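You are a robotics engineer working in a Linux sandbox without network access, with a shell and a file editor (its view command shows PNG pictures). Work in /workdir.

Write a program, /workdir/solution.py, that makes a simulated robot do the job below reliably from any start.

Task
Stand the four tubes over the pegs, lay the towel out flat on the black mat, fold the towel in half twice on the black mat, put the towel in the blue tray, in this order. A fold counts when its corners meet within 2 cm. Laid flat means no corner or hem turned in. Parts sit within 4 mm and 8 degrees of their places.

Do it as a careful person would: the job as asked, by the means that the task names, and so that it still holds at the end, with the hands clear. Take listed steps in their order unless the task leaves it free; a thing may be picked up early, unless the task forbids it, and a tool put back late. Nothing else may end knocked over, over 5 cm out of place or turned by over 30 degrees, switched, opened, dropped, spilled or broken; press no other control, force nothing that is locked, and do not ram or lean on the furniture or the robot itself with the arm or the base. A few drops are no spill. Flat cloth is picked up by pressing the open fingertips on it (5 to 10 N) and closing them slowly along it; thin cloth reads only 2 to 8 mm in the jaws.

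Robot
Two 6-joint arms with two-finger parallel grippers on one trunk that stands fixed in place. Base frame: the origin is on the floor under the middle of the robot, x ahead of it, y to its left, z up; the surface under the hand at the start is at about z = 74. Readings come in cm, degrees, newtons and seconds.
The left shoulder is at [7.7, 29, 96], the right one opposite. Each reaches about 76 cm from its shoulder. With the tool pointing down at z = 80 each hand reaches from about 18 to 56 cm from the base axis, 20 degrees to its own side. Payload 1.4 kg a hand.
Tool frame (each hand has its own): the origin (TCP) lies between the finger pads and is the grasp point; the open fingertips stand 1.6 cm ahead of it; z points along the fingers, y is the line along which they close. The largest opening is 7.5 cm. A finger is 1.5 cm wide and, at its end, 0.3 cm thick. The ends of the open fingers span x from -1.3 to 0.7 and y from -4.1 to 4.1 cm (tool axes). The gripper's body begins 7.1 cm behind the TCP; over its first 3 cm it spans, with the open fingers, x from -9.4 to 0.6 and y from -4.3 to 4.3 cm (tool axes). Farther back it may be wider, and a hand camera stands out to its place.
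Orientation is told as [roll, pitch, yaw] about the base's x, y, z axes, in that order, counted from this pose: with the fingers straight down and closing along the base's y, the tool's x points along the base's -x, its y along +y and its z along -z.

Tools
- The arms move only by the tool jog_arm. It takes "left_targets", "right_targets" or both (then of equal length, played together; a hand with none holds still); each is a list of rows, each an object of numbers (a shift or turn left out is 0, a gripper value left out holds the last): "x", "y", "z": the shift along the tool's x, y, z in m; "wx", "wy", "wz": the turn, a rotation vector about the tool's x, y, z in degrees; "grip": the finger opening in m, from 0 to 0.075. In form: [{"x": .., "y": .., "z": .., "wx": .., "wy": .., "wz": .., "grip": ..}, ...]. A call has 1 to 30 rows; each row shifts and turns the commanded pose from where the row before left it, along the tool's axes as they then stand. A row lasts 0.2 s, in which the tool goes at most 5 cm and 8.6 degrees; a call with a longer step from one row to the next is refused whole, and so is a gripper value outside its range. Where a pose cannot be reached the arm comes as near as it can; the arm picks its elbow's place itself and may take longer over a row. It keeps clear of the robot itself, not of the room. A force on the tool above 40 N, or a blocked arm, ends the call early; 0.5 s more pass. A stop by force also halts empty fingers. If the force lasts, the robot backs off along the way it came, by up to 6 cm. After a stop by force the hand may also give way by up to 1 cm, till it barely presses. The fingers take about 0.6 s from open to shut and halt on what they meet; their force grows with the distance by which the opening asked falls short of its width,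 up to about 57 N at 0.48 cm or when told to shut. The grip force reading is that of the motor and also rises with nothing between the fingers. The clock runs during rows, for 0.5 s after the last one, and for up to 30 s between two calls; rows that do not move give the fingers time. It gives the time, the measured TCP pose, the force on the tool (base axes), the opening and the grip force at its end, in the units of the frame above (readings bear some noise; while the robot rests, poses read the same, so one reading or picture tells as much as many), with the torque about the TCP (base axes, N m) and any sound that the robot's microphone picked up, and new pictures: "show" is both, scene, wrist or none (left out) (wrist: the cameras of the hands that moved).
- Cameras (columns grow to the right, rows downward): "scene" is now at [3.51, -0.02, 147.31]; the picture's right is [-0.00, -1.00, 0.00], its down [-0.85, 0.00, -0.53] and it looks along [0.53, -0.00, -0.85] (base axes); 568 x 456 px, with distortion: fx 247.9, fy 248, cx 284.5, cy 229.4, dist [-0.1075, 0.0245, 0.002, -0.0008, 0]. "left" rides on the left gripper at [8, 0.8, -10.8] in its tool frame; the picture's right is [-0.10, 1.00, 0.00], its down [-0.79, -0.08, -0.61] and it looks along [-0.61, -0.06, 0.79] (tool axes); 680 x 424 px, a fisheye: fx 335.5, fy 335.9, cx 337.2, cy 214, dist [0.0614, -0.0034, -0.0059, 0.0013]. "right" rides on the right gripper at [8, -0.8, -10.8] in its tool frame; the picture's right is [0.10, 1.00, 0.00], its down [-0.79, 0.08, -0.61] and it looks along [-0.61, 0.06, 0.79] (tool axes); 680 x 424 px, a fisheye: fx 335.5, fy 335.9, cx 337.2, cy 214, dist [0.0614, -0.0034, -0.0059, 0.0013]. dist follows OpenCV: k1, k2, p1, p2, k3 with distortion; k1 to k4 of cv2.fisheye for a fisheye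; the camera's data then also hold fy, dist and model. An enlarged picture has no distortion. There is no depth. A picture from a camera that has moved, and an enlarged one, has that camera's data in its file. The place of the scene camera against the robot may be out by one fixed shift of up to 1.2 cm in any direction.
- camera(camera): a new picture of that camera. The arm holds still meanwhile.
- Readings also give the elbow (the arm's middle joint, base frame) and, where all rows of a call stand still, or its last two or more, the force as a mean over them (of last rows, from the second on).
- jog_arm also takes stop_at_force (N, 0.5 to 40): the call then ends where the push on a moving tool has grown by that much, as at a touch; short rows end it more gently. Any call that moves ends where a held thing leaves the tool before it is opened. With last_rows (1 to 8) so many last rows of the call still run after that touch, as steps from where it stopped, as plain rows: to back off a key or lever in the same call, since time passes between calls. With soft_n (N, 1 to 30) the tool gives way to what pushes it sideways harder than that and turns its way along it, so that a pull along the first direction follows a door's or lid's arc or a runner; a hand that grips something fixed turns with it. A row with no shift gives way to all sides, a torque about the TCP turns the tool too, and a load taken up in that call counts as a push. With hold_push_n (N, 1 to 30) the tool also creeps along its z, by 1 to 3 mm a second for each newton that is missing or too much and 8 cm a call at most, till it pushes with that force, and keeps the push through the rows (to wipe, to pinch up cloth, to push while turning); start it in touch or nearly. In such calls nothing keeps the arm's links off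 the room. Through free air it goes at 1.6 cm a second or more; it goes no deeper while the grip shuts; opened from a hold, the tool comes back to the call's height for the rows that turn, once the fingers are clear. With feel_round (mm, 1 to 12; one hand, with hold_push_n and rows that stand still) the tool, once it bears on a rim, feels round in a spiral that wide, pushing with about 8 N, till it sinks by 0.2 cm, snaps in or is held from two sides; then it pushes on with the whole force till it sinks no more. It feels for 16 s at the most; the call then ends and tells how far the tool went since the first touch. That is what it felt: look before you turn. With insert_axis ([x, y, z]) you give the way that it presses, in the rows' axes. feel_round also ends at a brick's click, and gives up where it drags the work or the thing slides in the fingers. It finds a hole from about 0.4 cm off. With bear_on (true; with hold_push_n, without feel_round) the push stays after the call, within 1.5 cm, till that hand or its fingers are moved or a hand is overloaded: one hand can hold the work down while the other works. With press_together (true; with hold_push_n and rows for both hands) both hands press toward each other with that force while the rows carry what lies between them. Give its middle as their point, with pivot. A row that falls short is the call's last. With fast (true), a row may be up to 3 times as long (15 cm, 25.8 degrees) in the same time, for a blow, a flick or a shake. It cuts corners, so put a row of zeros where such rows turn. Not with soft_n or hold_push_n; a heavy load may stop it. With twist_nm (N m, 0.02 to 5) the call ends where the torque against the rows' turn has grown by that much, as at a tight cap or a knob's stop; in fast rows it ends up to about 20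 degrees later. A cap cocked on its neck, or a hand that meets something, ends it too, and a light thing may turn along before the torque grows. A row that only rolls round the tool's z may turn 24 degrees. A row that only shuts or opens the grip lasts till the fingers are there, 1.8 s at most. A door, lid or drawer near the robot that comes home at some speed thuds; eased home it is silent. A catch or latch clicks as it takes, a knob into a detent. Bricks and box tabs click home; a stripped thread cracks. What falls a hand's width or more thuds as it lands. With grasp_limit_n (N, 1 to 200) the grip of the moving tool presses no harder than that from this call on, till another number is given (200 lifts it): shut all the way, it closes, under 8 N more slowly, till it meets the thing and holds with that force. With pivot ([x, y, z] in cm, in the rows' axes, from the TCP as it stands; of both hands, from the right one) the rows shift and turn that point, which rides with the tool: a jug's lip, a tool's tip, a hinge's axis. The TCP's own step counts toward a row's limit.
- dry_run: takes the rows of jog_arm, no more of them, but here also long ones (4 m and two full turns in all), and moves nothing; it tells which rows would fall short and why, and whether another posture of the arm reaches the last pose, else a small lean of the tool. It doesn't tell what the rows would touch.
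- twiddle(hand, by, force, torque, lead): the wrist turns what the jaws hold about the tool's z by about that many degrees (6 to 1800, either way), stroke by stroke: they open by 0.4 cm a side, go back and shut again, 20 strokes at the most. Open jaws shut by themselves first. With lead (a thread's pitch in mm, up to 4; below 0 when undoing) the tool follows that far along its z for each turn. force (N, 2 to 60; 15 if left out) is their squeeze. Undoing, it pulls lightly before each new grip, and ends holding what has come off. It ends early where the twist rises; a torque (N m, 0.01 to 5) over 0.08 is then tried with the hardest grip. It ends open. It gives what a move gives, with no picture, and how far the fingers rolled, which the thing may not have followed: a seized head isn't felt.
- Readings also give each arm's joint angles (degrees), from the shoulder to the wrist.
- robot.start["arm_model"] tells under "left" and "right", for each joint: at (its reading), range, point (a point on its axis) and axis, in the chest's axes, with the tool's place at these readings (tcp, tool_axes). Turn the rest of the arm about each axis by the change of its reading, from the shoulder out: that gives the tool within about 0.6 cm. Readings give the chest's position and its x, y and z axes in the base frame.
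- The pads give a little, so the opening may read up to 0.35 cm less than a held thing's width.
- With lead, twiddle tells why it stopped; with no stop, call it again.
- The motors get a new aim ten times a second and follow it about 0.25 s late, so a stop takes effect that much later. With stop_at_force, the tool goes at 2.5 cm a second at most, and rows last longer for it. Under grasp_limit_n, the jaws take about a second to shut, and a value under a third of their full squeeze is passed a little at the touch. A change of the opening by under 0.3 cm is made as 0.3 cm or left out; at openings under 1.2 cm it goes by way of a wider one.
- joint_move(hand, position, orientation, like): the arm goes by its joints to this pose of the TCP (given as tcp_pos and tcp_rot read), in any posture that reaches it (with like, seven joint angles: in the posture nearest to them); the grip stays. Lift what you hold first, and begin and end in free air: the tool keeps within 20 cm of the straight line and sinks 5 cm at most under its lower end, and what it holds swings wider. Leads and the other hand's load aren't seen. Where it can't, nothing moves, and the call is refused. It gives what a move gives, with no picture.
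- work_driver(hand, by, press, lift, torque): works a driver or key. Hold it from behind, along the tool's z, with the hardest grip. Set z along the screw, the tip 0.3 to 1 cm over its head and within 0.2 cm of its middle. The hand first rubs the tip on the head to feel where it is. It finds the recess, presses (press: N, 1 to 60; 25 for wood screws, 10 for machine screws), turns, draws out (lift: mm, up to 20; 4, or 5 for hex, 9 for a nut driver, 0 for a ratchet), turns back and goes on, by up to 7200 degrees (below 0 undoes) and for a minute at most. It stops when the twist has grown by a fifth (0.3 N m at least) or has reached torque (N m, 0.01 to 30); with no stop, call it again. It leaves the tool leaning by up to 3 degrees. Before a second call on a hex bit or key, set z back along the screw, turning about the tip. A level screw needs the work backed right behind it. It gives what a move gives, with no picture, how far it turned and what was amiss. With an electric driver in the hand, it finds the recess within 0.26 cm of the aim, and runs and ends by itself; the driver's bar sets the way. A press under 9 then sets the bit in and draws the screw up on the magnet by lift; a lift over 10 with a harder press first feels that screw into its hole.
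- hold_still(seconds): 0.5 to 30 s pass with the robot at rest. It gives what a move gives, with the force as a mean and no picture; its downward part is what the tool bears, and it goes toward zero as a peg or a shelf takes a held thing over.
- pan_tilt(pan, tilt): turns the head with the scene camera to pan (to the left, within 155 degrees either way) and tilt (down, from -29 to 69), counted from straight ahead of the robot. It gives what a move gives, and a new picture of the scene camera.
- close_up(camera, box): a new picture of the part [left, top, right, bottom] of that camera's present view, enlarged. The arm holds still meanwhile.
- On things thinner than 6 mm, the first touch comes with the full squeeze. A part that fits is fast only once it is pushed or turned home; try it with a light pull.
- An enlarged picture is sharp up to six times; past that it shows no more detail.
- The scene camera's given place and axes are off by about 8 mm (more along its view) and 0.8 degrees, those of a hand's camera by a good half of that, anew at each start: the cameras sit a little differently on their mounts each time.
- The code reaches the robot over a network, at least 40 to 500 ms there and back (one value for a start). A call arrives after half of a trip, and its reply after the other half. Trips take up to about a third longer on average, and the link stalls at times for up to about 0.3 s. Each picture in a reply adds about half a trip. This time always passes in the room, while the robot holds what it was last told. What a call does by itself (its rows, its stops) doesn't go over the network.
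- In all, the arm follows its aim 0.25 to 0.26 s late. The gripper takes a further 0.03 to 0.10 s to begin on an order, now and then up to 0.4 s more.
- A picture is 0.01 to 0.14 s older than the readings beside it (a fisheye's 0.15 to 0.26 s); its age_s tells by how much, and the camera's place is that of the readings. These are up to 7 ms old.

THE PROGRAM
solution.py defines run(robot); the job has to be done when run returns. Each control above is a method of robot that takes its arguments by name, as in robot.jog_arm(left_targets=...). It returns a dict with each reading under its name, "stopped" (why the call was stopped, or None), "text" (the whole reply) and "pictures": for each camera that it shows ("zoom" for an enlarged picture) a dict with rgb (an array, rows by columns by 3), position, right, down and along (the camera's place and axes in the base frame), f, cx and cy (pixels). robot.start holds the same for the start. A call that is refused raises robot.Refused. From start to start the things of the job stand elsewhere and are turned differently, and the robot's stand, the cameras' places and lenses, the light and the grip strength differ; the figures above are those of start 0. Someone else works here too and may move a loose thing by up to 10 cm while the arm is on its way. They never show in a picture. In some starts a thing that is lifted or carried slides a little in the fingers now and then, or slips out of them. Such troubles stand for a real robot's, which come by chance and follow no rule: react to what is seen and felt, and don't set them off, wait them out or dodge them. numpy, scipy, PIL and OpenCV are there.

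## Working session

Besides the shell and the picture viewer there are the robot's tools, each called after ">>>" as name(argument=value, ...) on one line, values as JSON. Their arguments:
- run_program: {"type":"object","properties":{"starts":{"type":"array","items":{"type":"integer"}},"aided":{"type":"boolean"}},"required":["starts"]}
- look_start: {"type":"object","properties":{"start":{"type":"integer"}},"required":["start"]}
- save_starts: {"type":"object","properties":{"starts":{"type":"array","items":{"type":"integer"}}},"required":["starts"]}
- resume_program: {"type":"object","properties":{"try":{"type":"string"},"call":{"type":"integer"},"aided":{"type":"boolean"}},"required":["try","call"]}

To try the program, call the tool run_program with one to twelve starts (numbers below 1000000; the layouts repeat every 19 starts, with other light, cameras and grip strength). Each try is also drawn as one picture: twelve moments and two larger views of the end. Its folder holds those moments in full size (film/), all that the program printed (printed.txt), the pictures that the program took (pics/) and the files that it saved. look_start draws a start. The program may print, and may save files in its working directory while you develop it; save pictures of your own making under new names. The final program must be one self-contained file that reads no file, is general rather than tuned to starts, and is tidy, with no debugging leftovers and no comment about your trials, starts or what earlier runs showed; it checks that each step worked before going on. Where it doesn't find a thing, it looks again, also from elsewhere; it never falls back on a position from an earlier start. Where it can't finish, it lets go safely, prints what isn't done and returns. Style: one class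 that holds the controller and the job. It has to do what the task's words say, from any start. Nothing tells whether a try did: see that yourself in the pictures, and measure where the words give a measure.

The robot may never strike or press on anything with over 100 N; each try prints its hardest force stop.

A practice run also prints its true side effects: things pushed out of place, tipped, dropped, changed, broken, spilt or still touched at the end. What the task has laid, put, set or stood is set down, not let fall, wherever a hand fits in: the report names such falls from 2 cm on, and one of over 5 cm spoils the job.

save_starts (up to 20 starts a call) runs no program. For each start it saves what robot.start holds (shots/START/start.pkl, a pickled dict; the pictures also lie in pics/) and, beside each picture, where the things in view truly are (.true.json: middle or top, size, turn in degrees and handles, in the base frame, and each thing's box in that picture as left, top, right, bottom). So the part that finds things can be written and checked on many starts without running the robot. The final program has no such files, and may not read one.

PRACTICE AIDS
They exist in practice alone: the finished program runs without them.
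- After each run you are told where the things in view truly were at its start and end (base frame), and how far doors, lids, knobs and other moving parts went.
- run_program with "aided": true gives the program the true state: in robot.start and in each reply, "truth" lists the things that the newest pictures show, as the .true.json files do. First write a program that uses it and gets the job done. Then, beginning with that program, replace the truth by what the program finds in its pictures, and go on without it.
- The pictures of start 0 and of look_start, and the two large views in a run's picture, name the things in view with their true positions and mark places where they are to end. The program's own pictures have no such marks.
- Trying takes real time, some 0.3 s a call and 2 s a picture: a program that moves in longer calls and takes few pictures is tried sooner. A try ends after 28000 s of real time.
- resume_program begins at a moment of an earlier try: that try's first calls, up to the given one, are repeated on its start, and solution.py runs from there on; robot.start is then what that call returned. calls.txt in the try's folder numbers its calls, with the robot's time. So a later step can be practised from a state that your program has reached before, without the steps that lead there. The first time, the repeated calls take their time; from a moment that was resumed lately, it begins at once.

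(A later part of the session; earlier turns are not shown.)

View /workdir/pics/m.png

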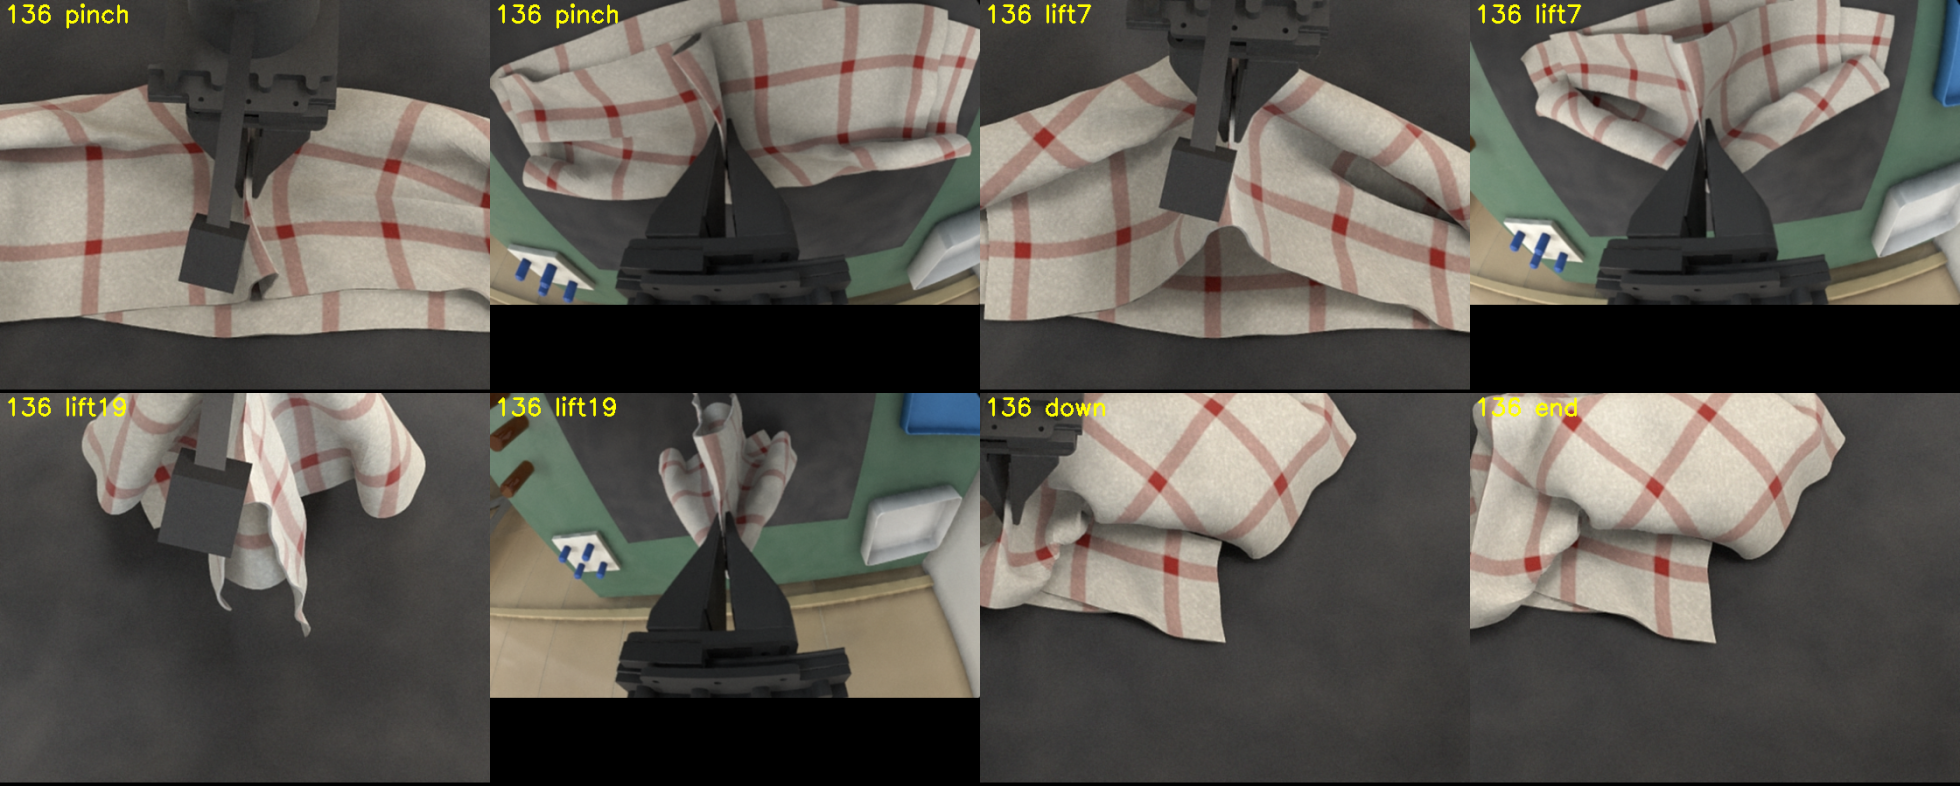

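```bash
cd /workdir; wc -l src/*.py; cat src/a_head.py src/b_geom.py src/c_motion.py
```

```text
  105 src/a_head.py
  174 src/b_geom.py
  139 src/c_motion.py
  219 src/d_cam.py
  120 src/e_tubes_see.py
  161 src/f_tubes.py
  198 src/g_cloth_see.py
  354 src/h_cloth.py
  120 src/i_fold.py
 1590 total
"""Stand four tubes over the pegs, spread the towel, fold it twice and put it in the tray.

Lengths are in cm and angles in degrees.  A pose is (position, 3 x 3 axes) of a hand's TCP.
"""
import contextlib
import itertools

import cv2
import numpy as np
from scipy import ndimage
from scipy.optimize import least_squares
from scipy.spatial.transform import Rotation

HANDS = ("left", "right")
OTHER = {"left": "right", "right": "left"}
SIDE = {"left": 1, "right": -1}
AHEAD, LEFT, UP = np.eye(3)
SIDES = np.array([-AHEAD, AHEAD, LEFT, -LEFT])  # of the spread towel: near, far, left, right
CORNERS = np.array([[0, 2], [0, 3], [1, 2], [1, 3]])  # the sides that meet in each
FINGERS_DOWN = np.diag([-1.0, 1.0, -1.0])

# The arm, with the joints in the order: yaw, shoulder, elbow, wrist pitch, wrist side, roll.
ARM_BASE = {"left": np.array([6.0, 30.0, 96.0]), "right": np.array([6.0, -30.0, 96.0])}
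SHOULDER, UPPER_ARM, FOREARM, WRIST, HAND = 2.0, 26.4, (24.5, 6.0), 7.4, np.array([4.4, 0, 16.63])
LINKS = (([0, 0, 0], 2, 1, 0), ([SHOULDER, 0, 0], 1, 1, 0), ([0, 0, UPPER_ARM], 1, 1, 90),  # offset, axis, sign, zero
         ([FOREARM[0], 0, FOREARM[1]], 1, 1, 90), ([0, 0, -WRIST], 0, 1, 0), ([0, 0, 0], 2, -1, 0))
JOINT_LOW = np.array([-140.0, -75.0, 29.0, -88.0, -88.0, -118.0])  # a straighter elbow wobbles
JOINT_HIGH = np.array([140.0, 118.0, 175.0, 88.0, 88.0, 118.0])
FRICTION = np.array([0.35, 1.3, 0.9, 0.75, 0.9, 0.8])  # how far a moving joint trails its aim
SAG = np.array([0.0, 0.2, 0.0, 0.1, 0.0, 0.0])
LAG = np.array([0.0, 0.0, 0.0, 0.7, 0.5, 0.5])  # in rows: the wrist follows later than the arm
STIFFNESS = np.array([80.0, 80.0, 80.0, 10.0, 10.0, 10.0])  # N m / rad
ROW_NAMES, ROW_LIMITS = ("x", "y", "z", "wx", "wy", "wz"), np.array([0.0495, 8.5])
FINGERTIP = np.array([0.0, 0.0, 1.6])
# The robot's shape: balls that hold hand, forearm and upper arm, points on the hand's body and
# camera (both in the tool's axes), and the rounded front edge (x, z, radius) of its plate.
HAND_BALLS = np.array([[0, 0, 0], [-4.4, 0, -9], [8, 0, -10.8], [-4.4, 0, -17]])
BALL_SIZES = np.r_[3.5, 7.7, 3.5, 6.5, [6.0] * 3, 8.0, [3.0] * 7]
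HAND_SKIN = np.array([*itertools.product((-9.4, -6, -2.7, 0.6), (-4.3, -1.4, 1.4, 4.3), (-7.1,)),
                      *itertools.product((-9.4, 0.6), (-4.3, -1.4, 1.4, 4.3), (-10, -13)),
                      *itertools.product((6, 10), (-2.5, 0, 2.5), (-12.6, -9))])
FINGER_SKIN = np.array([[x, side * (3 - z / 4), z] for side in (1, -1) for z in (1.6, -0.5, -2.5, -4.5, -6.5)
                        for x in (0.5, min(z, 0) - 1)])
PLATE_EDGE = (14.1, 82.3, 3.5)
PLATE_TOP = np.array([[15, 15, 86], [15, -15, 86], [7, -15, 86], [7, 15, 86]])
ROOM = 2.0  # what is wanted round the arm
# What the hand hides of its own camera's picture, and how unsure the calibrated figures are.
OWN_HAND = np.array([[60, 424], [85, 310], [165, 200], [235, 148], [280, 148], [275, 315],
                     [395, 315], [395, 148], [450, 148], [520, 200], [600, 310], [620, 424]])
ARM_DOUBT = np.r_[2, 2, 2, 3, 3, 3, 0.5, 0.5, 1.2, 1.2, 1.2, 0.3, 0.3, 0.3, 0.3, 0.3, 0.5, 0.4, 0.4, 0.4]
SCENE_DOUBT = np.r_[1.0, 1.0, 1.2, 0.8, 0.8, 0.8]
# Postures over the mat for calibrating: ahead, outward, height; heading inward, lean, tip inward.
CALIBRATION = ((-19, 18, 20, -20, 10, 30), (-7, 12, 11, -20, -30, 10), (-5, 1, 11, -30, -20, 10),
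               (-8, 6, 11, -50, 20, 30), (6, 7, 11, 0, 20, 0), (-16, -2, 20, 30, 10, 0),
               (3, 17, 14, 110, 20, -10), (-17, 16, 14, 70, -20, -10))

TABLE_Z, MAT_Z = 74.0, 74.3
BASE_Z = 75.45  # of the drainer
TUBE = np.array([[0, 1.33], [6.25, 1.33], [6.5, 1.13]])  # rings: height, radius
PEG = np.array([[0, 0.85], [3.2, 0.85], [3.6, 0.45]])
PEG_SPACING = 6.0
PEG_BIAS = 0.2  # how much farther off than the held tube a peg seems to the hand's camera
CELL = 0.1  # of plan views
GREY = 60.0  # pictures are balanced so that dark grey has this value
TOWEL = (33.5, 25.5)  # length and width
AREA = TOWEL[0] * TOWEL[1]
HEM = (1.1, 3.6)  # how far the outermost red stripes may be from the towel's edges
CHECK = 5.0  # from stripe to stripe
TRAY, TRAY_FLOOR, TRAY_RIM = np.array([11.0, 9.0]), 74.4, 76.2  # half its length and width, and its heights
FLING = 14.0  # cm a row: so fast that the cloth's free edge trails behind
PASSES, STALLS = 30, 4  # how often the towel may be laid anew, and how often by both hands to no gain
# The ways of the two folds: the part of the way, the height as a share of the way, and the part of the last tilt.
ARCH = ((0.1, 0.15, -0.3), (0.3, 0.34, 0), (0.5, 0.4, 0.35), (0.73, 0.27, 0.85), (0.91, 0.11, 1), (1, 0, 1))
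PEEL = ((0.07, 0.08, 0), (0.17, 0.12, 0.1), (0.33, 0.14, 0.4), (0.8, 0.13, 1), (0.95, 0.07, 1), (1, 0, 1))
RIM_WAY = ((-17, 6), (-3, 6), (4.3, 4.8), (6.3, 1.3))  # of the folded towel's fold: along the tray, and the height


class Unfinished(Exception):
    """A step could not be done."""


class Blocked(Unfinished):
    """A hand met something, or lost what it held."""


class Job:
    """The controller and the job."""

    def __init__(self, robot):
        self.robot = robot
        self.now = dict(robot.start)
        self.arm_error = {hand: np.zeros(len(ARM_DOUBT)) for hand in HANDS}
        self.scene_error = np.zeros(6)
        self.gains = {}
        self.sightings = []
        self.mat = None  # x, y, yaw, half depth, half width
        self.wall = np.inf  # its y
        self.obstacles = []  # upright cylinders: x, y, radius, top
        self.sent, self.goal, self.lead = {}, {}, {}
        self.tube = None  # foot and axis, in the tool's axes, of the tube that is held
        self.tabs = {}  # how the cloth lies in each hand that holds it
        self.dice = np.random.default_rng(0)  # so that a step is not tried twice in the very same way
        turns = np.stack(self.every(*[np.arange(-96, 97, 12)] * 3), -1)
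        self.nudges = Rotation.from_rotvec(turns[self.length(turns) < 100], degrees=True).as_matrix()

    # ------------------------------------------------------------------ geometry

    @staticmethod
    def turn(vector):
        """Rotation matrix of a rotation vector."""
        return cv2.Rodrigues(np.radians(np.asarray(vector, float)))[0]

    @staticmethod
    def turn_between(a, b):
        """Rotation vector, in the axes a, that leads from the axes a to the axes b."""
        return Rotation.from_matrix(np.swapaxes(a, -1, -2) @ b).as_rotvec(degrees=True)

    @staticmethod
    def angle_between(a, b):
        return np.degrees(np.arccos(np.clip(((a * b).sum((-2, -1)) - 1) / 2, -1, 1)))

    @staticmethod
    def about(axis, angle):
        """Rotation matrices for angles about the x, y or z axis (0, 1 or 2)."""
        c, s = np.cos(np.radians(angle)), np.sin(np.radians(angle))
        i, j = (axis + 1) % 3, (axis + 2) % 3
        m = np.zeros(np.shape(angle) + (3, 3))
        m[..., axis, axis], m[..., i, i], m[..., j, j], m[..., j, i], m[..., i, j] = 1, c, c, s, -s
        return m

    @staticmethod
    def length(v):
        return np.linalg.norm(v, axis=-1)

    def unit(self, v):
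        return np.asarray(v, float) / (self.length(v)[..., None] + 1e-12)

    @staticmethod
    def heading(v):
        return np.degrees(np.arctan2(v[..., 1], v[..., 0]))

    def level(self, heading):
        """Level unit vector with this heading."""
        return self.about(2, heading)[..., 0]

    @staticmethod
    def every(*ranges):
        """All combinations of the values, as one flat array for each range."""
        return [values.ravel() for values in np.meshgrid(*ranges, indexing="ij")]

    def axes(self, heading=0.0, lean=0.0, side=0.0):
        """Tool axes: the fingers lean from straight down toward the heading, then to its left."""
        return self.about(2, heading) @ self.about(1, np.negative(lean)) @ self.about(0, side) @ FINGERS_DOWN

    def chain(self, hand, q):
        """Nominal pose at the joint angles q, and each joint's point and axis."""
        p, frame, points, spins = ARM_BASE[hand] + 0 * q[..., :3], np.eye(3), [], []
        for joint, (offset, axis, sign, zero) in enumerate(LINKS):
            p = p + frame @ offset
            frame = frame @ self.about(axis, sign * (q[..., joint] - zero))
            points.append(p)
            spins.append(sign * frame[..., axis])
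        frame = frame @ FINGERS_DOWN
        return (p + frame @ HAND, frame), np.stack(points, -2), np.stack(spins, -2)

    def solve(self, hand, pose):
        """Nominal joint angles for a pose; out of reach the elbow comes out under its limit."""
        p, frame = pose
        wrist = p - frame @ HAND - ARM_BASE[hand]
        yaw = self.heading(wrist)
        frame = self.about(2, -yaw) @ frame
        side, pitch = np.arcsin(np.clip(frame[..., 1, 2], -1, 1)), np.arctan2(frame[..., 0, 2], -frame[..., 2, 2])
        roll = np.arctan2(frame[..., 1, 0], frame[..., 1, 1])
        r = self.length(wrist[..., :2]) - SHOULDER - WRIST * np.sin(pitch)
        h = wrist[..., 2] + WRIST * np.cos(pitch)
        fore = np.hypot(*FOREARM)
        c = (r * r + h * h - UPPER_ARM ** 2 - fore ** 2) / (2 * UPPER_ARM * fore)
        crook = np.arctan2(FOREARM[1], FOREARM[0])
        straightest = np.cos(np.radians(JOINT_LOW[2]) - crook)
        bend = np.arccos(np.clip(c, -1, straightest))
        shoulder = np.arctan2(r, h) - np.arctan2(fore * np.sin(bend), UPPER_ARM + fore * np.cos(bend))
        shoulder, elbow, pitch, side, roll = np.degrees([shoulder, bend + crook, pitch, side, roll])
        beyond = 40 * np.maximum(c - straightest, 0)
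        return np.stack([yaw, shoulder, elbow - beyond, 180 - pitch - shoulder - elbow, side, roll], -1)

    @staticmethod
    def joint_errors(q, error):
        """True less read joint angles: fixed offsets, and the bending under the arm's weight."""
        upper, fore = np.sin(np.radians(q[..., 1:2])), np.sin(np.radians(q[..., 1:2] + q[..., 2:3] - 14))
        return error[:6] + error[6] * (upper + fore) * np.eye(6)[1] + error[7] * fore * np.eye(6)[2]

    def true_pose(self, hand, q, error=None):
        """Where the hand really is when its joints read q."""
        error = self.arm_error[hand] if error is None else error
        p, frame = self.chain(hand, q + self.joint_errors(q, error))[0]
        tilt = self.turn(error[11:14])
        return ARM_BASE[hand] + error[8:11] + (p - ARM_BASE[hand]) @ tilt.T, tilt @ frame

    def joints_for(self, hand, pose):
        """The joint readings at which the hand really has this pose."""
        error = self.arm_error[hand]
        tilt = self.turn(error[11:14])
        q = self.solve(hand, (ARM_BASE[hand] + (pose[0] - ARM_BASE[hand] - error[8:11]) @ tilt, tilt.T @ pose[1]))
        return q - self.joint_errors(q, error)

    def joints(self, hand):
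        q = np.delete(np.array(self.now[hand + "_joint angles"], float), 2) - [0, 0, 0, 0, 90, 0]
        return q * ([-1, 1, 1, 1, 1, -1] if hand == "left" else [1, 1, 1, 1, -1, 1])

    def pose(self, hand):
        return self.true_pose(hand, self.joints(hand))

    def aim(self, hand):
        """The pose that the hand was last sent to."""
        return self.true_pose(hand, self.goal[hand])

    @staticmethod
    def at_tip(tip, frame):
        """The pose that puts the fingertips at a point."""
        return np.asarray(tip, float) - frame @ FINGERTIP, frame

    def tip(self, hand):
        p, frame = self.pose(hand)
        return p + frame @ FINGERTIP

    def bearing(self, hand, point):
        return self.heading(point - ARM_BASE[hand])

    # ------------------------------------------------------------- room to move

    @staticmethod
    def carried(pose, points):
        """Where points that are given in the tool's axes lie at a pose."""
        return pose[0][..., None, :] + points @ np.swapaxes(pose[1], -1, -2)

    def balls(self, hand, q):
        """The middles of the balls (BALL_SIZES) that hold the hand, the forearm and the upper arm."""
        pose, points, _ = self.chain(hand, q)
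        shoulder, elbow, wrist = np.moveaxis(points[..., 1:4, :], -2, 0)
        return np.concatenate([self.carried(pose, HAND_BALLS), np.linspace(wrist, elbow, 4, axis=-2),
                               np.linspace(elbow, shoulder, 7, axis=-2)], -2)

    def gap(self, balls, others, sizes=BALL_SIZES, other_sizes=BALL_SIZES):
        between = self.length(balls[..., :, None, :] - others[..., None, :, :])
        return (between - sizes[:, None] - other_sizes).min((-2, -1))

    def room(self, hand, pose, other=None):
        """How far, in cm, the arm at poses stays from its limits, the robot, the wall and what is on the table.

        other is the pose of the other hand, where that one matters.
        """
        q = self.joints_for(hand, pose)
        balls, skin = self.balls(hand, q), self.carried(pose, HAND_SKIN)
        plate = np.hypot(np.maximum(balls[..., :4, 0] - PLATE_EDGE[0], 0), balls[..., :4, 2] - PLATE_EDGE[1])
        rooms = [np.minimum(q - JOINT_LOW, JOINT_HIGH - q).min(-1) / 3,
                 (plate - PLATE_EDGE[2] - BALL_SIZES[:4]).min(-1),
                 self.gap(balls[..., :4, :], balls[..., 8:, :], BALL_SIZES[:4], BALL_SIZES[8:]),
                 (self.wall - balls[..., 1] - BALL_SIZES).min(-1),
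                 skin[..., 2].min(-1) - TABLE_Z]
        skin = np.concatenate([skin, self.carried(pose, FINGER_SKIN)], -2)
        for x, y, radius, top in self.obstacles:
            apart = np.maximum(self.length(skin[..., :2] - [x, y]) - radius, skin[..., 2] - top).min(-1)
            rooms.append(np.where(self.length(pose[0][..., :2] - [x, y]) < 1.5, np.inf, apart))  # between the fingers
        if other is not None:
            rooms.append(self.gap(balls, self.balls(OTHER[hand], self.joints_for(OTHER[hand], other))))
        return np.min(rooms, axis=0)

    def best(self, hand, tips, frames, cost, other=None):
        """The number of the cheapest of the axes with room at all its fingertip points, and that room."""
        room = np.min([self.room(hand, self.at_tip(tip, frames), other) for tip in tips], axis=0)
        number = np.argmin(cost + 40 * np.maximum(ROOM - room, 0))
        return number, room[number]

    def easy(self, hand, tip, frame, before, other=None):
        """The fingertips at a point, with axes that have room and are near to the given ones and to those before."""
        frames = frame @ self.nudges
        cost = self.angle_between(frame, frames) + 0.5 * self.angle_between(before, frames)
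        return self.at_tip(tip, frames[self.best(hand, [tip], frames, cost, other)[0]])

    # -------------------------------------------------------------------- motion

    def call(self, tool, **arguments):
        reply = getattr(self.robot, tool)(**arguments)
        self.now.update(reply)
        return reply

    def take_over(self, hand, q):
        """Start afresh from joint angles, reached by the robot's own joint move, which tells it what to aim at."""
        p, frame = self.chain(hand, q)[0]
        angles = Rotation.from_matrix(frame @ FINGERS_DOWN).as_euler("xyz", degrees=True)
        try:
            there = not self.call("joint_move", hand=hand, position=p.tolist(), orientation=angles.tolist(),
                                  like=list(self.now[hand + "_joint angles"]))["stopped"]
        except self.robot.Refused:
            there = False
        self.sent[hand] = self.goal[hand] = q if there else self.joints(hand)
        self.lead[hand] = np.zeros(6)

    def send(self, aims, grips=None, fast=False, again=True):
        """Play joint aims (hand: list) and openings (hand: one number, or one for each of the first aims)."""
        path, firsts = [dict(self.sent)], []
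        for aim in zip(*aims.values()):
            for parts in itertools.count(1):
                steps = {hand: np.linspace(path[-1][hand], q, parts + 1) for hand, q in zip(aims, aim)}
                if all(np.all(self.length(self.rows(hand, steps[hand]).reshape(-1, 2, 3)) < ROW_LIMITS * (3 if fast else 1))
                       for hand in aims):
                    break
            firsts.append(len(path) - 1)
            path += [{hand: steps[hand][i + 1] for hand in aims} for i in range(parts)]
        rows = {hand: [dict(zip(ROW_NAMES, row)) for row in self.rows(hand, np.array([q[hand] for q in path])).tolist()]
                for hand in aims}
        for hand, openings in (grips or {}).items():
            for first, opening in zip(firsts, np.atleast_1d(openings)):
                rows[hand][first]["grip"] = float(opening) / 100
        for first in range(0, len(path) - 1, 30):
            reply = self.call("jog_arm", fast=fast, **{hand + "_targets": rows[hand][first:first + 30] for hand in aims})
            self.sent.update(path[:first + 31][-1])
            if reply["stopped"] or "hand out of reach" in reply["text"]:
                goals, rest = dict(self.goal), path[min(first + 30, len(path) - 1):]
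                for hand in aims:
                    self.take_over(hand, self.joints(hand))
                if reply["stopped"] or not again:
                    raise Blocked(reply["stopped"] or "a pose was out of reach")
                self.goal = goals
                self.send({hand: [q[hand] for q in rest] for hand in aims}, again=False)
                return

    def rows(self, hand, path):
        """The rows of jog_arm that lead along a path of joint angles."""
        p, frames = self.chain(hand, path)[0]
        shifts = np.einsum("nij,ni->nj", frames[:-1], np.diff(p, axis=0)) / 100
        return np.c_[shifts, self.turn_between(frames[:-1], frames[1:])]

    def follow(self, paths, grips=None, fast=False, forces=None):
        """Follow paths of joint angles, each joint's aim leading it by its friction and its lag.

        forces (hand: vector, in N) are what the fingertips are to exert meanwhile.
        """
        aims = {hand: [] for hand in paths}
        for hand, path in paths.items():
            for q in np.clip([*path, path[-1]], JOINT_LOW + 1, JOINT_HIGH - 1):
                change, self.goal[hand] = q - self.goal[hand], q
                self.lead[hand] = np.clip(self.lead[hand] + 6 * change, -FRICTION, FRICTION)
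                (p, frame), points, spins = self.chain(hand, q)
                torque = np.cross(spins, p + frame @ FINGERTIP - points) @ (forces[hand] if forces else 0 * UP) / 100
                ahead = self.lead[hand] + np.clip(LAG * change, -6, 6) + np.degrees(torque / STIFFNESS)
                aims[hand].append(np.clip(q + ahead - SAG, JOINT_LOW, JOINT_HIGH))
        self.send(aims, grips, fast)

    def line(self, a, b, count):
        turn = self.turn_between(a[1], b[1])
        return [(a[0] + (b[0] - a[0]) * s, a[1] @ self.turn(turn * s))
                for s in np.arange(1, count + 1) / count]

    def glide(self, ways, step=3.5, grips=None):
        """Move hands together in straight lines through their lists of poses."""
        at = {hand: self.aim(hand) for hand in ways}
        paths = {hand: [] for hand in ways}
        for poses in zip(*ways.values()):
            to = dict(zip(ways, poses))
            count = 1 + int(max(max(self.length(to[hand][0] - at[hand][0]) / step,
                                    self.angle_between(at[hand][1], to[hand][1]) / max(7.5, 1.7 * step)) for hand in ways))
            for hand in ways:
                paths[hand] += [self.joints_for(hand, pose) for pose in self.line(at[hand], to[hand], count)]
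            at = to
        self.follow(paths, grips, fast=step > 5)

    def move(self, hand, *poses, step=3.5, grip=None):
        self.glide({hand: poses}, step, None if grip is None else {hand: grip})

    def sweep(self, poses, grip=None):
        """Move hands (hand: pose) through free air, evenly in their joints, in an arch if need be."""
        ends = {hand: np.array([self.goal[hand], self.joints_for(hand, pose)]) for hand, pose in poses.items()}
        count = max(int(np.ptp(ends[hand], axis=0).max() / 15) + 2 for hand in ends)
        arch = np.sin(np.linspace(0, np.pi, count + 1))[:, None] * UP
        paths = {}
        for hand in ends:
            p, frame = self.true_pose(hand, np.linspace(*ends[hand], count + 1))
            p[:, 2] = np.maximum(p[:, 2], np.linspace(p[0, 2], p[-1, 2], count + 1))
            ways = (p + np.arange(0, 13, 3)[:, None, None] * arch, frame)
            room = np.minimum(self.room(hand, (ways[0], np.broadcast_to(frame, (5, *frame.shape)))), ROOM)
            paths[hand] = self.joints_for(hand, (ways[0][np.argmax(room.sum(1).round(1))], frame))[1:]
        self.follow(paths, None if grip is None else dict.fromkeys(paths, grip))

    def settle(self, *hands, within=0.2, tries=4):
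        """Nudge the joints that friction has left short, till the hands are where they were sent."""
        for _ in range(tries):
            aims = {}
            for hand in hands:
                (p, frame), (goal, goal_frame) = self.pose(hand), self.aim(hand)
                if max(np.linalg.norm(p - goal), np.linalg.norm(self.turn_between(frame, goal_frame)) / 6) < within:
                    continue
                short, lead = self.goal[hand] - self.joints(hand), self.lead[hand]
                pushing = short * lead > 0
                nudged = np.where(pushing, np.sign(short) * np.maximum(np.abs(lead + short), 0.8 * FRICTION),
                                  0.8 * FRICTION * np.sign(short))
                self.lead[hand] = np.clip(np.where(np.abs(short) > within / 2, nudged, lead),
                                          -2.5 * FRICTION, 2.5 * FRICTION)
                aims[hand] = [np.clip(self.goal[hand] + self.lead[hand] - SAG, JOINT_LOW, JOINT_HIGH)]
            if not aims:
                return
            self.send(aims)

    def grip(self, openings):
        """Open or shut fingers (hand: opening) while the hands stand."""
        self.send({hand: [self.sent[hand]] for hand in openings}, openings)

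    def squeeze(self, hands, force):
        """Limit how hard, and so how fast, the fingers shut."""
        for hand in hands:
            self.call("jog_arm", grasp_limit_n=force, **{hand + "_targets": [{"x": 0}]})

    def parked(self, hand):
        return ARM_BASE[hand] + [13.5, -1 if hand == "left" else -5, 0], self.axes(-15 if hand == "left" else -5)

    def park(self, *hands):
        self.sweep({hand: self.parked(hand) for hand in hands})
```

```bash
cd /workdir; cat src/h_cloth.py
```

```text
    # ---------------------------------------------------------- handling the towel

    def hold(self, hand, edge, inward, deep, out, dip=1.5, offs=(0, -10, 10), other=None, edges=None, via=()):
        """How to pinch the cloth at a point of its edge: one fingertip lands that deep inward, the other that far out.

        dip is the tilt that lets both touch, and offs are the turns that the pinch may have.  edges, at a
        corner, are the directions of the edge that is to be stretched between the hands and of the other one.
        via are points to which the fingertips are to go later.
        """
        off, flip, lean = self.every(offs, (90, -90), range(-30, 61, 10))
        heading = self.heading(inward) + off
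        inward = self.level(heading)
        frames = Rotation.from_rotvec(dip * np.cross(inward, UP), degrees=True).as_matrix() @ self.axes(heading + flip, lean)
        tips = np.r_[edge[:2], MAT_Z + (deep + out) / 2 * np.radians(dip - 1.5)] + (deep - out) / 2 * inward
        cost = 0.3 * np.abs(lean) + 0.4 * np.abs(off) - 12 * self.level(heading + flip) @ self.level(self.bearing(hand, edge))
        if edges is not None:
            cost += 30 * (frames[..., 0] @ (edges[0] - edges[1]) > 0)
        i, room = self.best(hand, [tips, tips + 7 * UP, *via], frames, cost, other)
        tab = None if edges is None else edges @ self.turn(90 * np.cross(inward[i], UP)) @ frames[i]
        return dict(tip=tips[i], frame=frames[i], room=room, opening=deep + out, inward=inward[i], tab=tab)

    def corner_hold(self, hand, corner, toward=None, other=None, bite=1.3):
        """How to pinch a corner; toward is the direction of its edge to the other hand, if that is known."""
        edges = corner["edges"]
        spot = corner["tip"] + bite * edges.sum(0)
        if toward is None:
            return self.hold(hand, spot, edges.sum(0), 1.3, bite + 1.4, offs=range(-45, 46, 15), other=other)
        edges = edges[np.argsort(-edges @ toward)]
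        offs = np.arange(0, 91, 15) * np.cross(edges[1], edges[0])[2]
        return self.hold(hand, spot, edges[1], 1.3, bite + 1.4, offs=offs, other=other, edges=edges)

    def press(self, holds, force):
        """Set the open fingertips down and press them on."""
        def above(height):
            return {hand: self.at_tip(hold["tip"] + height * UP, hold["frame"]) for hand, hold in holds.items()}

        self.sweep(above(6), grip=max(hold["opening"] for hold in holds.values()))
        self.glide({hand: [pose] for hand, pose in above(1.4).items()}, step=2.5)
        self.settle(*holds, within=0.25, tries=3)
        self.glide({hand: [pose] for hand, pose in above(0).items()}, step=0.7)
        self.follow({hand: [self.goal[hand]] for hand in holds}, forces=dict.fromkeys(holds, -force * UP))

    def pinch(self, holds, force=10.0):
        """Press the open fingertips down and close them slowly along the cloth."""
        self.press(holds, force)
        openings = np.r_[np.arange(max(hold["opening"] for hold in holds.values()) - 0.33, 0.8, -0.33), 0, 0]
        try:
            self.send({hand: [self.sent[hand]] * len(openings) for hand in holds}, dict.fromkeys(holds, openings))
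        except Blocked:  # cloth that shifts between the closing fingers is taken for lost
            self.grip(dict.fromkeys(holds, 0))
        self.tabs.update({hand: hold["tab"] for hand, hold in holds.items()})

    def slide(self, holds, ways, openings, force, push):
        """Press the fingers on and slide them along short ways (hand: vector) while they go through the openings.

        push is the first guess of the force that this takes; it is corrected by how far they get.
        """
        self.press(holds, force)
        along = {hand: self.unit(way * [1, 1, 0]) for hand, way in ways.items()}
        tips = {hand: hold["tip"] + (self.tip(hand) - hold["tip"]) @ along[hand] * along[hand] for hand, hold in holds.items()}
        pushes = dict.fromkeys(holds, push)
        for opening in openings:
            tips = {hand: tip + ways[hand] / len(openings) for hand, tip in tips.items()}
            paths = {hand: [self.joints_for(hand, self.at_tip(tips[hand], hold["frame"]))] for hand, hold in holds.items()}
            forces = {hand: pushes[hand] * along[hand] - force * UP for hand in holds}
            try:
                self.follow(paths, dict.fromkeys(holds, opening), forces=forces)
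            except Blocked:  # cloth that shifts between the fingers is taken for lost
                self.follow(paths, dict.fromkeys(holds, opening), forces=forces)
            for hand in holds:
                pushes[hand] = np.clip(pushes[hand] + 3 * (tips[hand] - self.tip(hand)) @ along[hand], -force, 2 * force)
        self.follow({hand: [self.joints_for(hand, self.at_tip(self.tip(hand), hold["frame"]))] for hand, hold in holds.items()})

    def gather(self, holds, force=5.0):
        """Pinch an edge without shifting the cloth: the inner finger stays put, and the outer one sweeps the edge up."""
        opening = max(hold["opening"] for hold in holds.values())
        self.slide(holds, {hand: (opening - 0.6) / 2 * hold["inward"] for hand, hold in holds.items()},
                   np.r_[np.linspace(opening, 0.6, int(2 * opening))[1:-1], 0], force, 0.55 * force)
        self.tabs.update({hand: hold["tab"] for hand, hold in holds.items()})

    def smooth(self, strokes, reach, dip=3.5, force=5.0):
        """Hold the cloth down with one finger and stroke it flat with the other (hand: spot and direction)."""
        holds = {hand: self.hold(hand, spot, -out, 0, 0.6, -dip, offs=(0, -15, 15)) for hand, (spot, out) in strokes.items()}
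        for hand, hold in holds.items():
            hold["tip"][2] = strokes[hand][0][2]
        self.slide(holds, {hand: (reach - 0.6) / 2 * (np.radians(dip) * UP - hold["inward"]) for hand, hold in holds.items()},
                   np.linspace(0.6, reach, int(reach) + 1)[1:], force, 0.3 * force)
        self.rise(*holds)

    def drag(self, shifts, force=4.0):
        """Shift the uppermost layer of cloth with a fingertip (hand: spot and shift), and park."""
        holds = {hand: self.hold(hand, spot, shift, 0.3, 0.3, offs=range(-90, 91, 15)) for hand, (spot, shift) in shifts.items()}
        for hand, hold in holds.items():
            hold["tip"][2] = shifts[hand][0][2]
        self.slide(holds, {hand: shift for hand, (_, shift) in shifts.items()}, [0.6] * 4, force, 0.5 * force)
        self.rise(*holds)
        self.park(*holds)

    def pat(self, hems):
        """Press hems flat (hand: a point of the hem and the direction out over it)."""
        holds = {hand: self.hold(hand, point, -out, 1.4, -0.4, offs=(0, -15, 15)) for hand, (point, out) in hems.items()}
        self.press(holds, 8)
        self.rise(*holds)

    def rise(self, *hands):
        """Take the fingers straight up off the cloth."""
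        self.glide({hand: [(self.aim(hand)[0] + height * UP, self.aim(hand)[1]) for height in (0.5, 1.5, 5)] for hand in hands}, 2)

    def smooth_corners(self, corners, height):
        """Stroke near corners (hand: where the tip belongs) out along their diagonals, and park."""
        outward = {hand: self.unit(SIDE[hand] * LEFT - AHEAD) for hand in corners}
        self.smooth({hand: (tip - 4.6 * outward[hand] + height * UP, outward[hand]) for hand, tip in corners.items()}, 4.6)
        self.pat({hand: (tip - 0.2 * outward[hand], outward[hand]) for hand, tip in corners.items()})
        self.park(*corners)

    def lift(self, holds, height=2.0):
        """Lift what was pinched a little; True if all hands then hold cloth."""
        self.glide({hand: [self.at_tip(self.tip(hand) + height * UP, hold["frame"])] for hand, hold in holds.items()}, step=1.5)
        return all(map(self.holding, holds))

    def holding(self, hand):
        return hand in self.tabs and 0.05 < self.now[hand + "_width"] < 2.4

    def lead_tips(self, ways, step=3.5):
        """Lead fingertips through points with axes near to wanted ones (hand: list of both)."""
        at = {hand: self.aim(hand) for hand in ways}
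        poses = {hand: [] for hand in ways}
        for stage in zip(*ways.values()):
            at = {hand: self.at_tip(tip, at[hand][1]) for hand, (tip, _) in zip(ways, stage)}
            for hand, (tip, frame) in zip(ways, stage):
                at[hand] = self.easy(hand, tip, frame, at[hand][1], at.get(OTHER[hand]))
                poses[hand].append(at[hand])
        self.glide(poses, step)

    def let_go(self, outward, low=0.4, fall=0.3):
        """Open the fingers a little and stroke the pinched edges flat, outward (hand: direction), and park.

        The strokes end that low, and begin by fall higher.
        """
        self.grip(dict.fromkeys(outward, 1.5))
        ways = {}
        for hand, out in outward.items():
            start, frame = np.r_[self.tip(hand)[:2], MAT_Z], self.aim(hand)[1]
            strokes = ((0.4, low + fall), (1.5, low + 0.7 * fall), (2.5, low + 0.2 * fall), (3.7, low), (4, 3.5))
            ways[hand] = [(start + far * out + height * UP, frame) for far, height in strokes]
        self.lead_tips(ways, step=1.4)
        self.shed(*outward)

    def shed(self, *hands):
        """Open the fingers wide and raise them, pointing down, so that no cloth stays on them; then park."""
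        ways = {}
        for hand in hands:
            self.tabs.pop(hand, None)
            frame = self.aim(hand)[1]
            upright = Rotation.align_vectors([-UP], [frame[:, 2]])[0].as_matrix() @ frame
            ways[hand] = [(np.r_[np.clip(self.tip(hand)[:2], [29, -99], [54, 99]), MAT_Z + 15], upright)]
        self.grip(dict.fromkeys(hands, 4.5))
        self.lead_tips(ways)
        self.park(*hands)

    def put_down(self):
        """After a mishap: lower what is still held onto the mat, let go of it and park."""
        for hand in sorted(HANDS, key=self.holding):
            if self.holding(hand) and self.tip(hand)[2] > MAT_Z + 4:
                with contextlib.suppress(Blocked):
                    self.carry({held: [[*self.mat[:2], MAT_Z + 2.5] + 12 * SIDE[held] * LEFT]
                                for held in filter(self.holding, HANDS)}, 0)
            for _ in range(3):
                with contextlib.suppress(Blocked):
                    self.grip({hand: 3})
                    self.rise(hand)
                    self.shed(hand)
                    break

    # --------------------------------------------------------- spreading the towel

    def carry(self, ways, tilts, yaw=0.0, step=3.5):
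        """Lead the fingertips through points (hand: list), the cloth leaving the jaws tilted that far toward a yaw."""
        def axes(hand, tilt):
            tab = self.tabs[hand]
            if tab is None:
                tab = np.array([[0, -SIDE[hand] * 0.87, 0.5], [0, SIDE[hand] * 0.5, 0.87]])
            sheet = np.array([-SIDE[hand] * LEFT, -UP]) @ (self.about(2, yaw) @ self.about(1, -tilt)).T
            return Rotation.align_vectors(sheet, tab)[0].as_matrix()

        self.lead_tips({hand: [(tip, axes(hand, tilt)) for tip, tilt in zip(tips, np.broadcast_to(tilts, len(tips)))]
                        for hand, tips in ways.items()}, step)

    def span(self):
        return self.length(self.tip("left") - self.tip("right"))

    def abreast(self, middles, width, yaw=0.0):
        """Ways for both hands, that far apart, about a way of the middle between them."""
        return {hand: np.array(middles) + SIDE[hand] * width / 2 * self.level(yaw + 90) for hand in HANDS}

    def home(self):
        """Where the middle of the spread towel's near edge belongs: on the mat, and in good reach."""
        return np.array([np.clip(44.5, self.mat[0] - 2.4, self.mat[0] + 2.9) - TOWEL[1] / 2,
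                         np.clip(2, self.mat[1] - 1, self.mat[1] + 2), MAT_Z])

    def hang(self):
        """Lift the cloth that both hands hold clear of the mat and stretch it; gives the length between them."""
        width = np.clip(self.span() - 3, 17, 27)
        top = np.array([52, self.home()[1], MAT_Z + TOWEL[0] + 4])
        self.carry({hand: [self.tip(hand) + 14 * UP, way[0]] for hand, way in self.abreast([top], width).items()}, (0, 20))
        while width - self.span() < 1.2 and width < 44 and all(map(self.holding, HANDS)):
            width += 2
            self.carry(self.abreast([top], width), 20, step=1)
        return self.span()

    def lay(self, width):
        """Fling the cloth that hangs from both hands onto the mat, toward the robot, and let go.

        Held by a short edge it is laid askew, which brings a long edge into reach.
        """
        near, depth, yaw = self.home() + 2.2 * AHEAD, TOWEL[1], 0
        if width < 27:
            near, depth, yaw = np.array([34, self.mat[1] - 6, MAT_Z]), TOWEL[0] - 2, 25
        away = self.level(yaw)
        self.carry(self.abreast([near + (depth + 3) * away + (depth + 4) * UP], width, yaw), 20, yaw)
        self.call("hold_still", seconds=0.5)
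        way = near + np.outer([0.9, 0.62, 0.32, 0.05], (depth + 3) * away) + np.outer([1.03, 0.75, 0.38, 0.11], depth * UP)
        self.carry(self.abreast(way, width, yaw), 30, yaw, FLING)
        self.carry(self.abreast([near + 1.5 * UP], width, yaw), 40, yaw, 1.5)
        self.let_go({hand: self.level(yaw + 180 - 30 * SIDE[hand]) for hand in HANDS}, fall=0.1)

    def trail(self, hand):
        """Let the cloth hang from one hand, fling it onto the mat toward that hand's side, and let go."""
        way = np.array([[0, -12, 38], [0, -9, 35], [0, 0, 26], [0, 10, 16], [0, 16, 7], [0, 18, 2]]) * [1, SIDE[hand], 1]
        way = way + [min(self.mat[0] + 2, 45), self.mat[1], MAT_Z]
        self.tabs[hand] = None
        self.carry({hand: [np.r_[self.tip(hand)[:2], way[0, 2] - 6], way[0]]}, 30)
        self.call("hold_still", seconds=0.5)
        self.carry({hand: way[1:-1]}, 30, step=FLING)
        self.carry({hand: way[-1:]}, 10, step=1.5)
        self.let_go({hand: SIDE[hand] * LEFT}, low=1.0)

    def fetch_towel(self):
        """Grip the heaped towel wherever it lies, deeper till the fingers hold some of it, and trail it onto the mat."""
        heap = self.find_heap()
        hand = "left" if heap[1] > 0 else "right"
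        for _ in range(2):
            spot = np.r_[np.maximum(heap[:2] + [-2, 0] + self.dice.uniform(-2, 2, 2), [26, -99]), TABLE_Z + 0.8]
            heading, lean = self.every(self.bearing(hand, spot) + np.array([0, -20, 20]), range(0, 61, 10))
            frames = self.axes(heading, lean)
            frame = frames[self.best(hand, [spot, spot + 10 * UP], frames, 0.3 * lean + 0.1 * np.abs(heading - heading[0]))[0]]
            self.sweep({hand: self.at_tip(spot + 7 * UP - 7 * frame[:, 2], frame)}, grip=7.5)
            seen = self.heap_in(self.look(hand))
            self.mark("heap", heap=heap, seen=seen)
            if seen is None or self.length(seen - heap) < 5:
                break
            heap = seen
        self.tabs[hand] = None
        for height in (1.6, 0.7):
            self.move(hand, *(self.at_tip(spot + above * UP, frame) for above in (6, height + 2.5)), step=2, grip=2.5)
            self.settle(hand)
            self.move(hand, self.at_tip(spot + height * UP, frame), step=1.5)
            self.grip({hand: 0})
            if self.now[hand + "_width"] > 0.13:
                break
        else:
            self.pinch({hand: dict(tip=spot - 0.3 * UP, frame=frame, opening=4, tab=None)}, 8)
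        self.move(hand, self.at_tip(spot + 11 * UP, frame))
        if not self.holding(hand):
            raise Blocked("the fingers got no hold of the towel")
        self.trail(hand)

    def pair(self, plan, bite, stalls):
        """Holds for both hands at the two tips that promise most: best the ends of a long edge.

        The more often laying anew has led no further (stalls), the more it counts that they are true corners.
        """
        pairs = []
        for left, right in itertools.permutations(self.tips(plan), 2):
            apart, toward = self.length(right["tip"] - left["tip"]), self.unit(right["tip"] - left["tip"])
            edge = min((left["edges"] @ toward).max(), (-right["edges"] @ toward).max()) > 0.87
            long = TOWEL[0] - 5 < apart < TOWEL[0] + 1.5
            cost = ((left["doubt"] + right["doubt"] + self.dice.uniform(0, 1)) * (1 + 0.7 * stalls) - 2 * edge - long * (1 + 3 * edge)
                    + 0.3 * max(22 - apart, 0) + toward[1] - 0.03 * (left["tip"][0] + right["tip"][0]))
            if apart > 15 and toward[1] < 0.3:
                pairs.append((cost, left, right, toward if edge else None))
        for _, left, right, toward in sorted(pairs, key=lambda pair: pair[0]):
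            first = self.corner_hold("left", left, toward, bite=bite)
            second = self.corner_hold("right", right, None if toward is None else -toward,
                                      self.at_tip(first["tip"], first["frame"]), bite)
            if min(first["room"], second["room"]) > 0.5:
                return {"left": first, "right": second}
        return {}

    def single(self, plan, bite):
        """A hold for one hand at the surest of the tips that are in reach."""
        for tip in self.tips(plan):
            hand = "left" if tip["tip"][1] > -3 else "right"
            hold = self.corner_hold(hand, tip, bite=bite)
            if hold["room"] > 0.5:
                return {hand: hold}
        return {}

    def lay_anew(self, plan, misses, stalls):
        """Pick the towel up by two tips, or else by one, and lay it down again; False if the fingers missed it.

        misses tells how often in a row that has happened, and stalls how often it has led no further.
        """
        holds, bite = {}, 1.3 + 0.4 * (misses % 3)
        if plan["area"] > 150 and misses < 4:
            holds = stalls < STALLS and self.pair(plan, bite, stalls) or self.single(plan, bite)
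        if not holds:
            self.fetch_towel()
            return True
        self.pinch(holds)
        if not self.lift(holds) and (misses < 2 or not any(map(self.holding, HANDS))):
            self.let_go({hand: -hold["inward"] for hand, hold in holds.items()}, low=0.6)
            return False
        width = self.hang() if all(map(self.holding, HANDS)) else None
        if all(map(self.holding, HANDS)):
            self.lay(width - 0.3)
            return True
        for hand in filter(self.holding, HANDS):
            if OTHER[hand] in holds:
                self.tabs.pop(OTHER[hand])
                self.grip({OTHER[hand]: 3.5})
                self.rise(OTHER[hand])
                self.park(OTHER[hand])
            self.trail(hand)
            return True
        raise Blocked("the towel slipped out of the fingers")

    def spread_towel(self, anew):
        """Lay the towel anew, and stroke its curled corners out, till it is seen to lie flat on the mat.

        With anew it is laid at least once.
        """
        misses = stalls = largest = 0
        for passes in range(PASSES):
            try:
                plan = self.see_towel()
                towel = self.spread(plan)
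                if towel and (passes or not anew) and self.well_placed(towel, passes / PASSES):
                    curled = {hand: towel["corners"][i] for i, hand in enumerate(HANDS) if towel["missing"][i] > 0.55}
                    if curled:
                        self.smooth_corners(curled, 0)
                        plan = self.see_towel()
                        towel = self.spread(plan)
                    if towel and self.lies_flat(towel, passes / PASSES):
                        return towel
                stalls = stalls + 1 if plan["area"] < min(1.05 * largest, 0.95 * AREA) and stalls < STALLS else 0
                largest = largest if stalls else plan["area"]
                misses = 0 if self.lay_anew(plan, misses, stalls) else misses + 1
            except Blocked as trouble:
                print("while spreading the towel:", trouble)
                self.put_down()
                misses += 1
        raise Unfinished("the towel would not lie flat")
```

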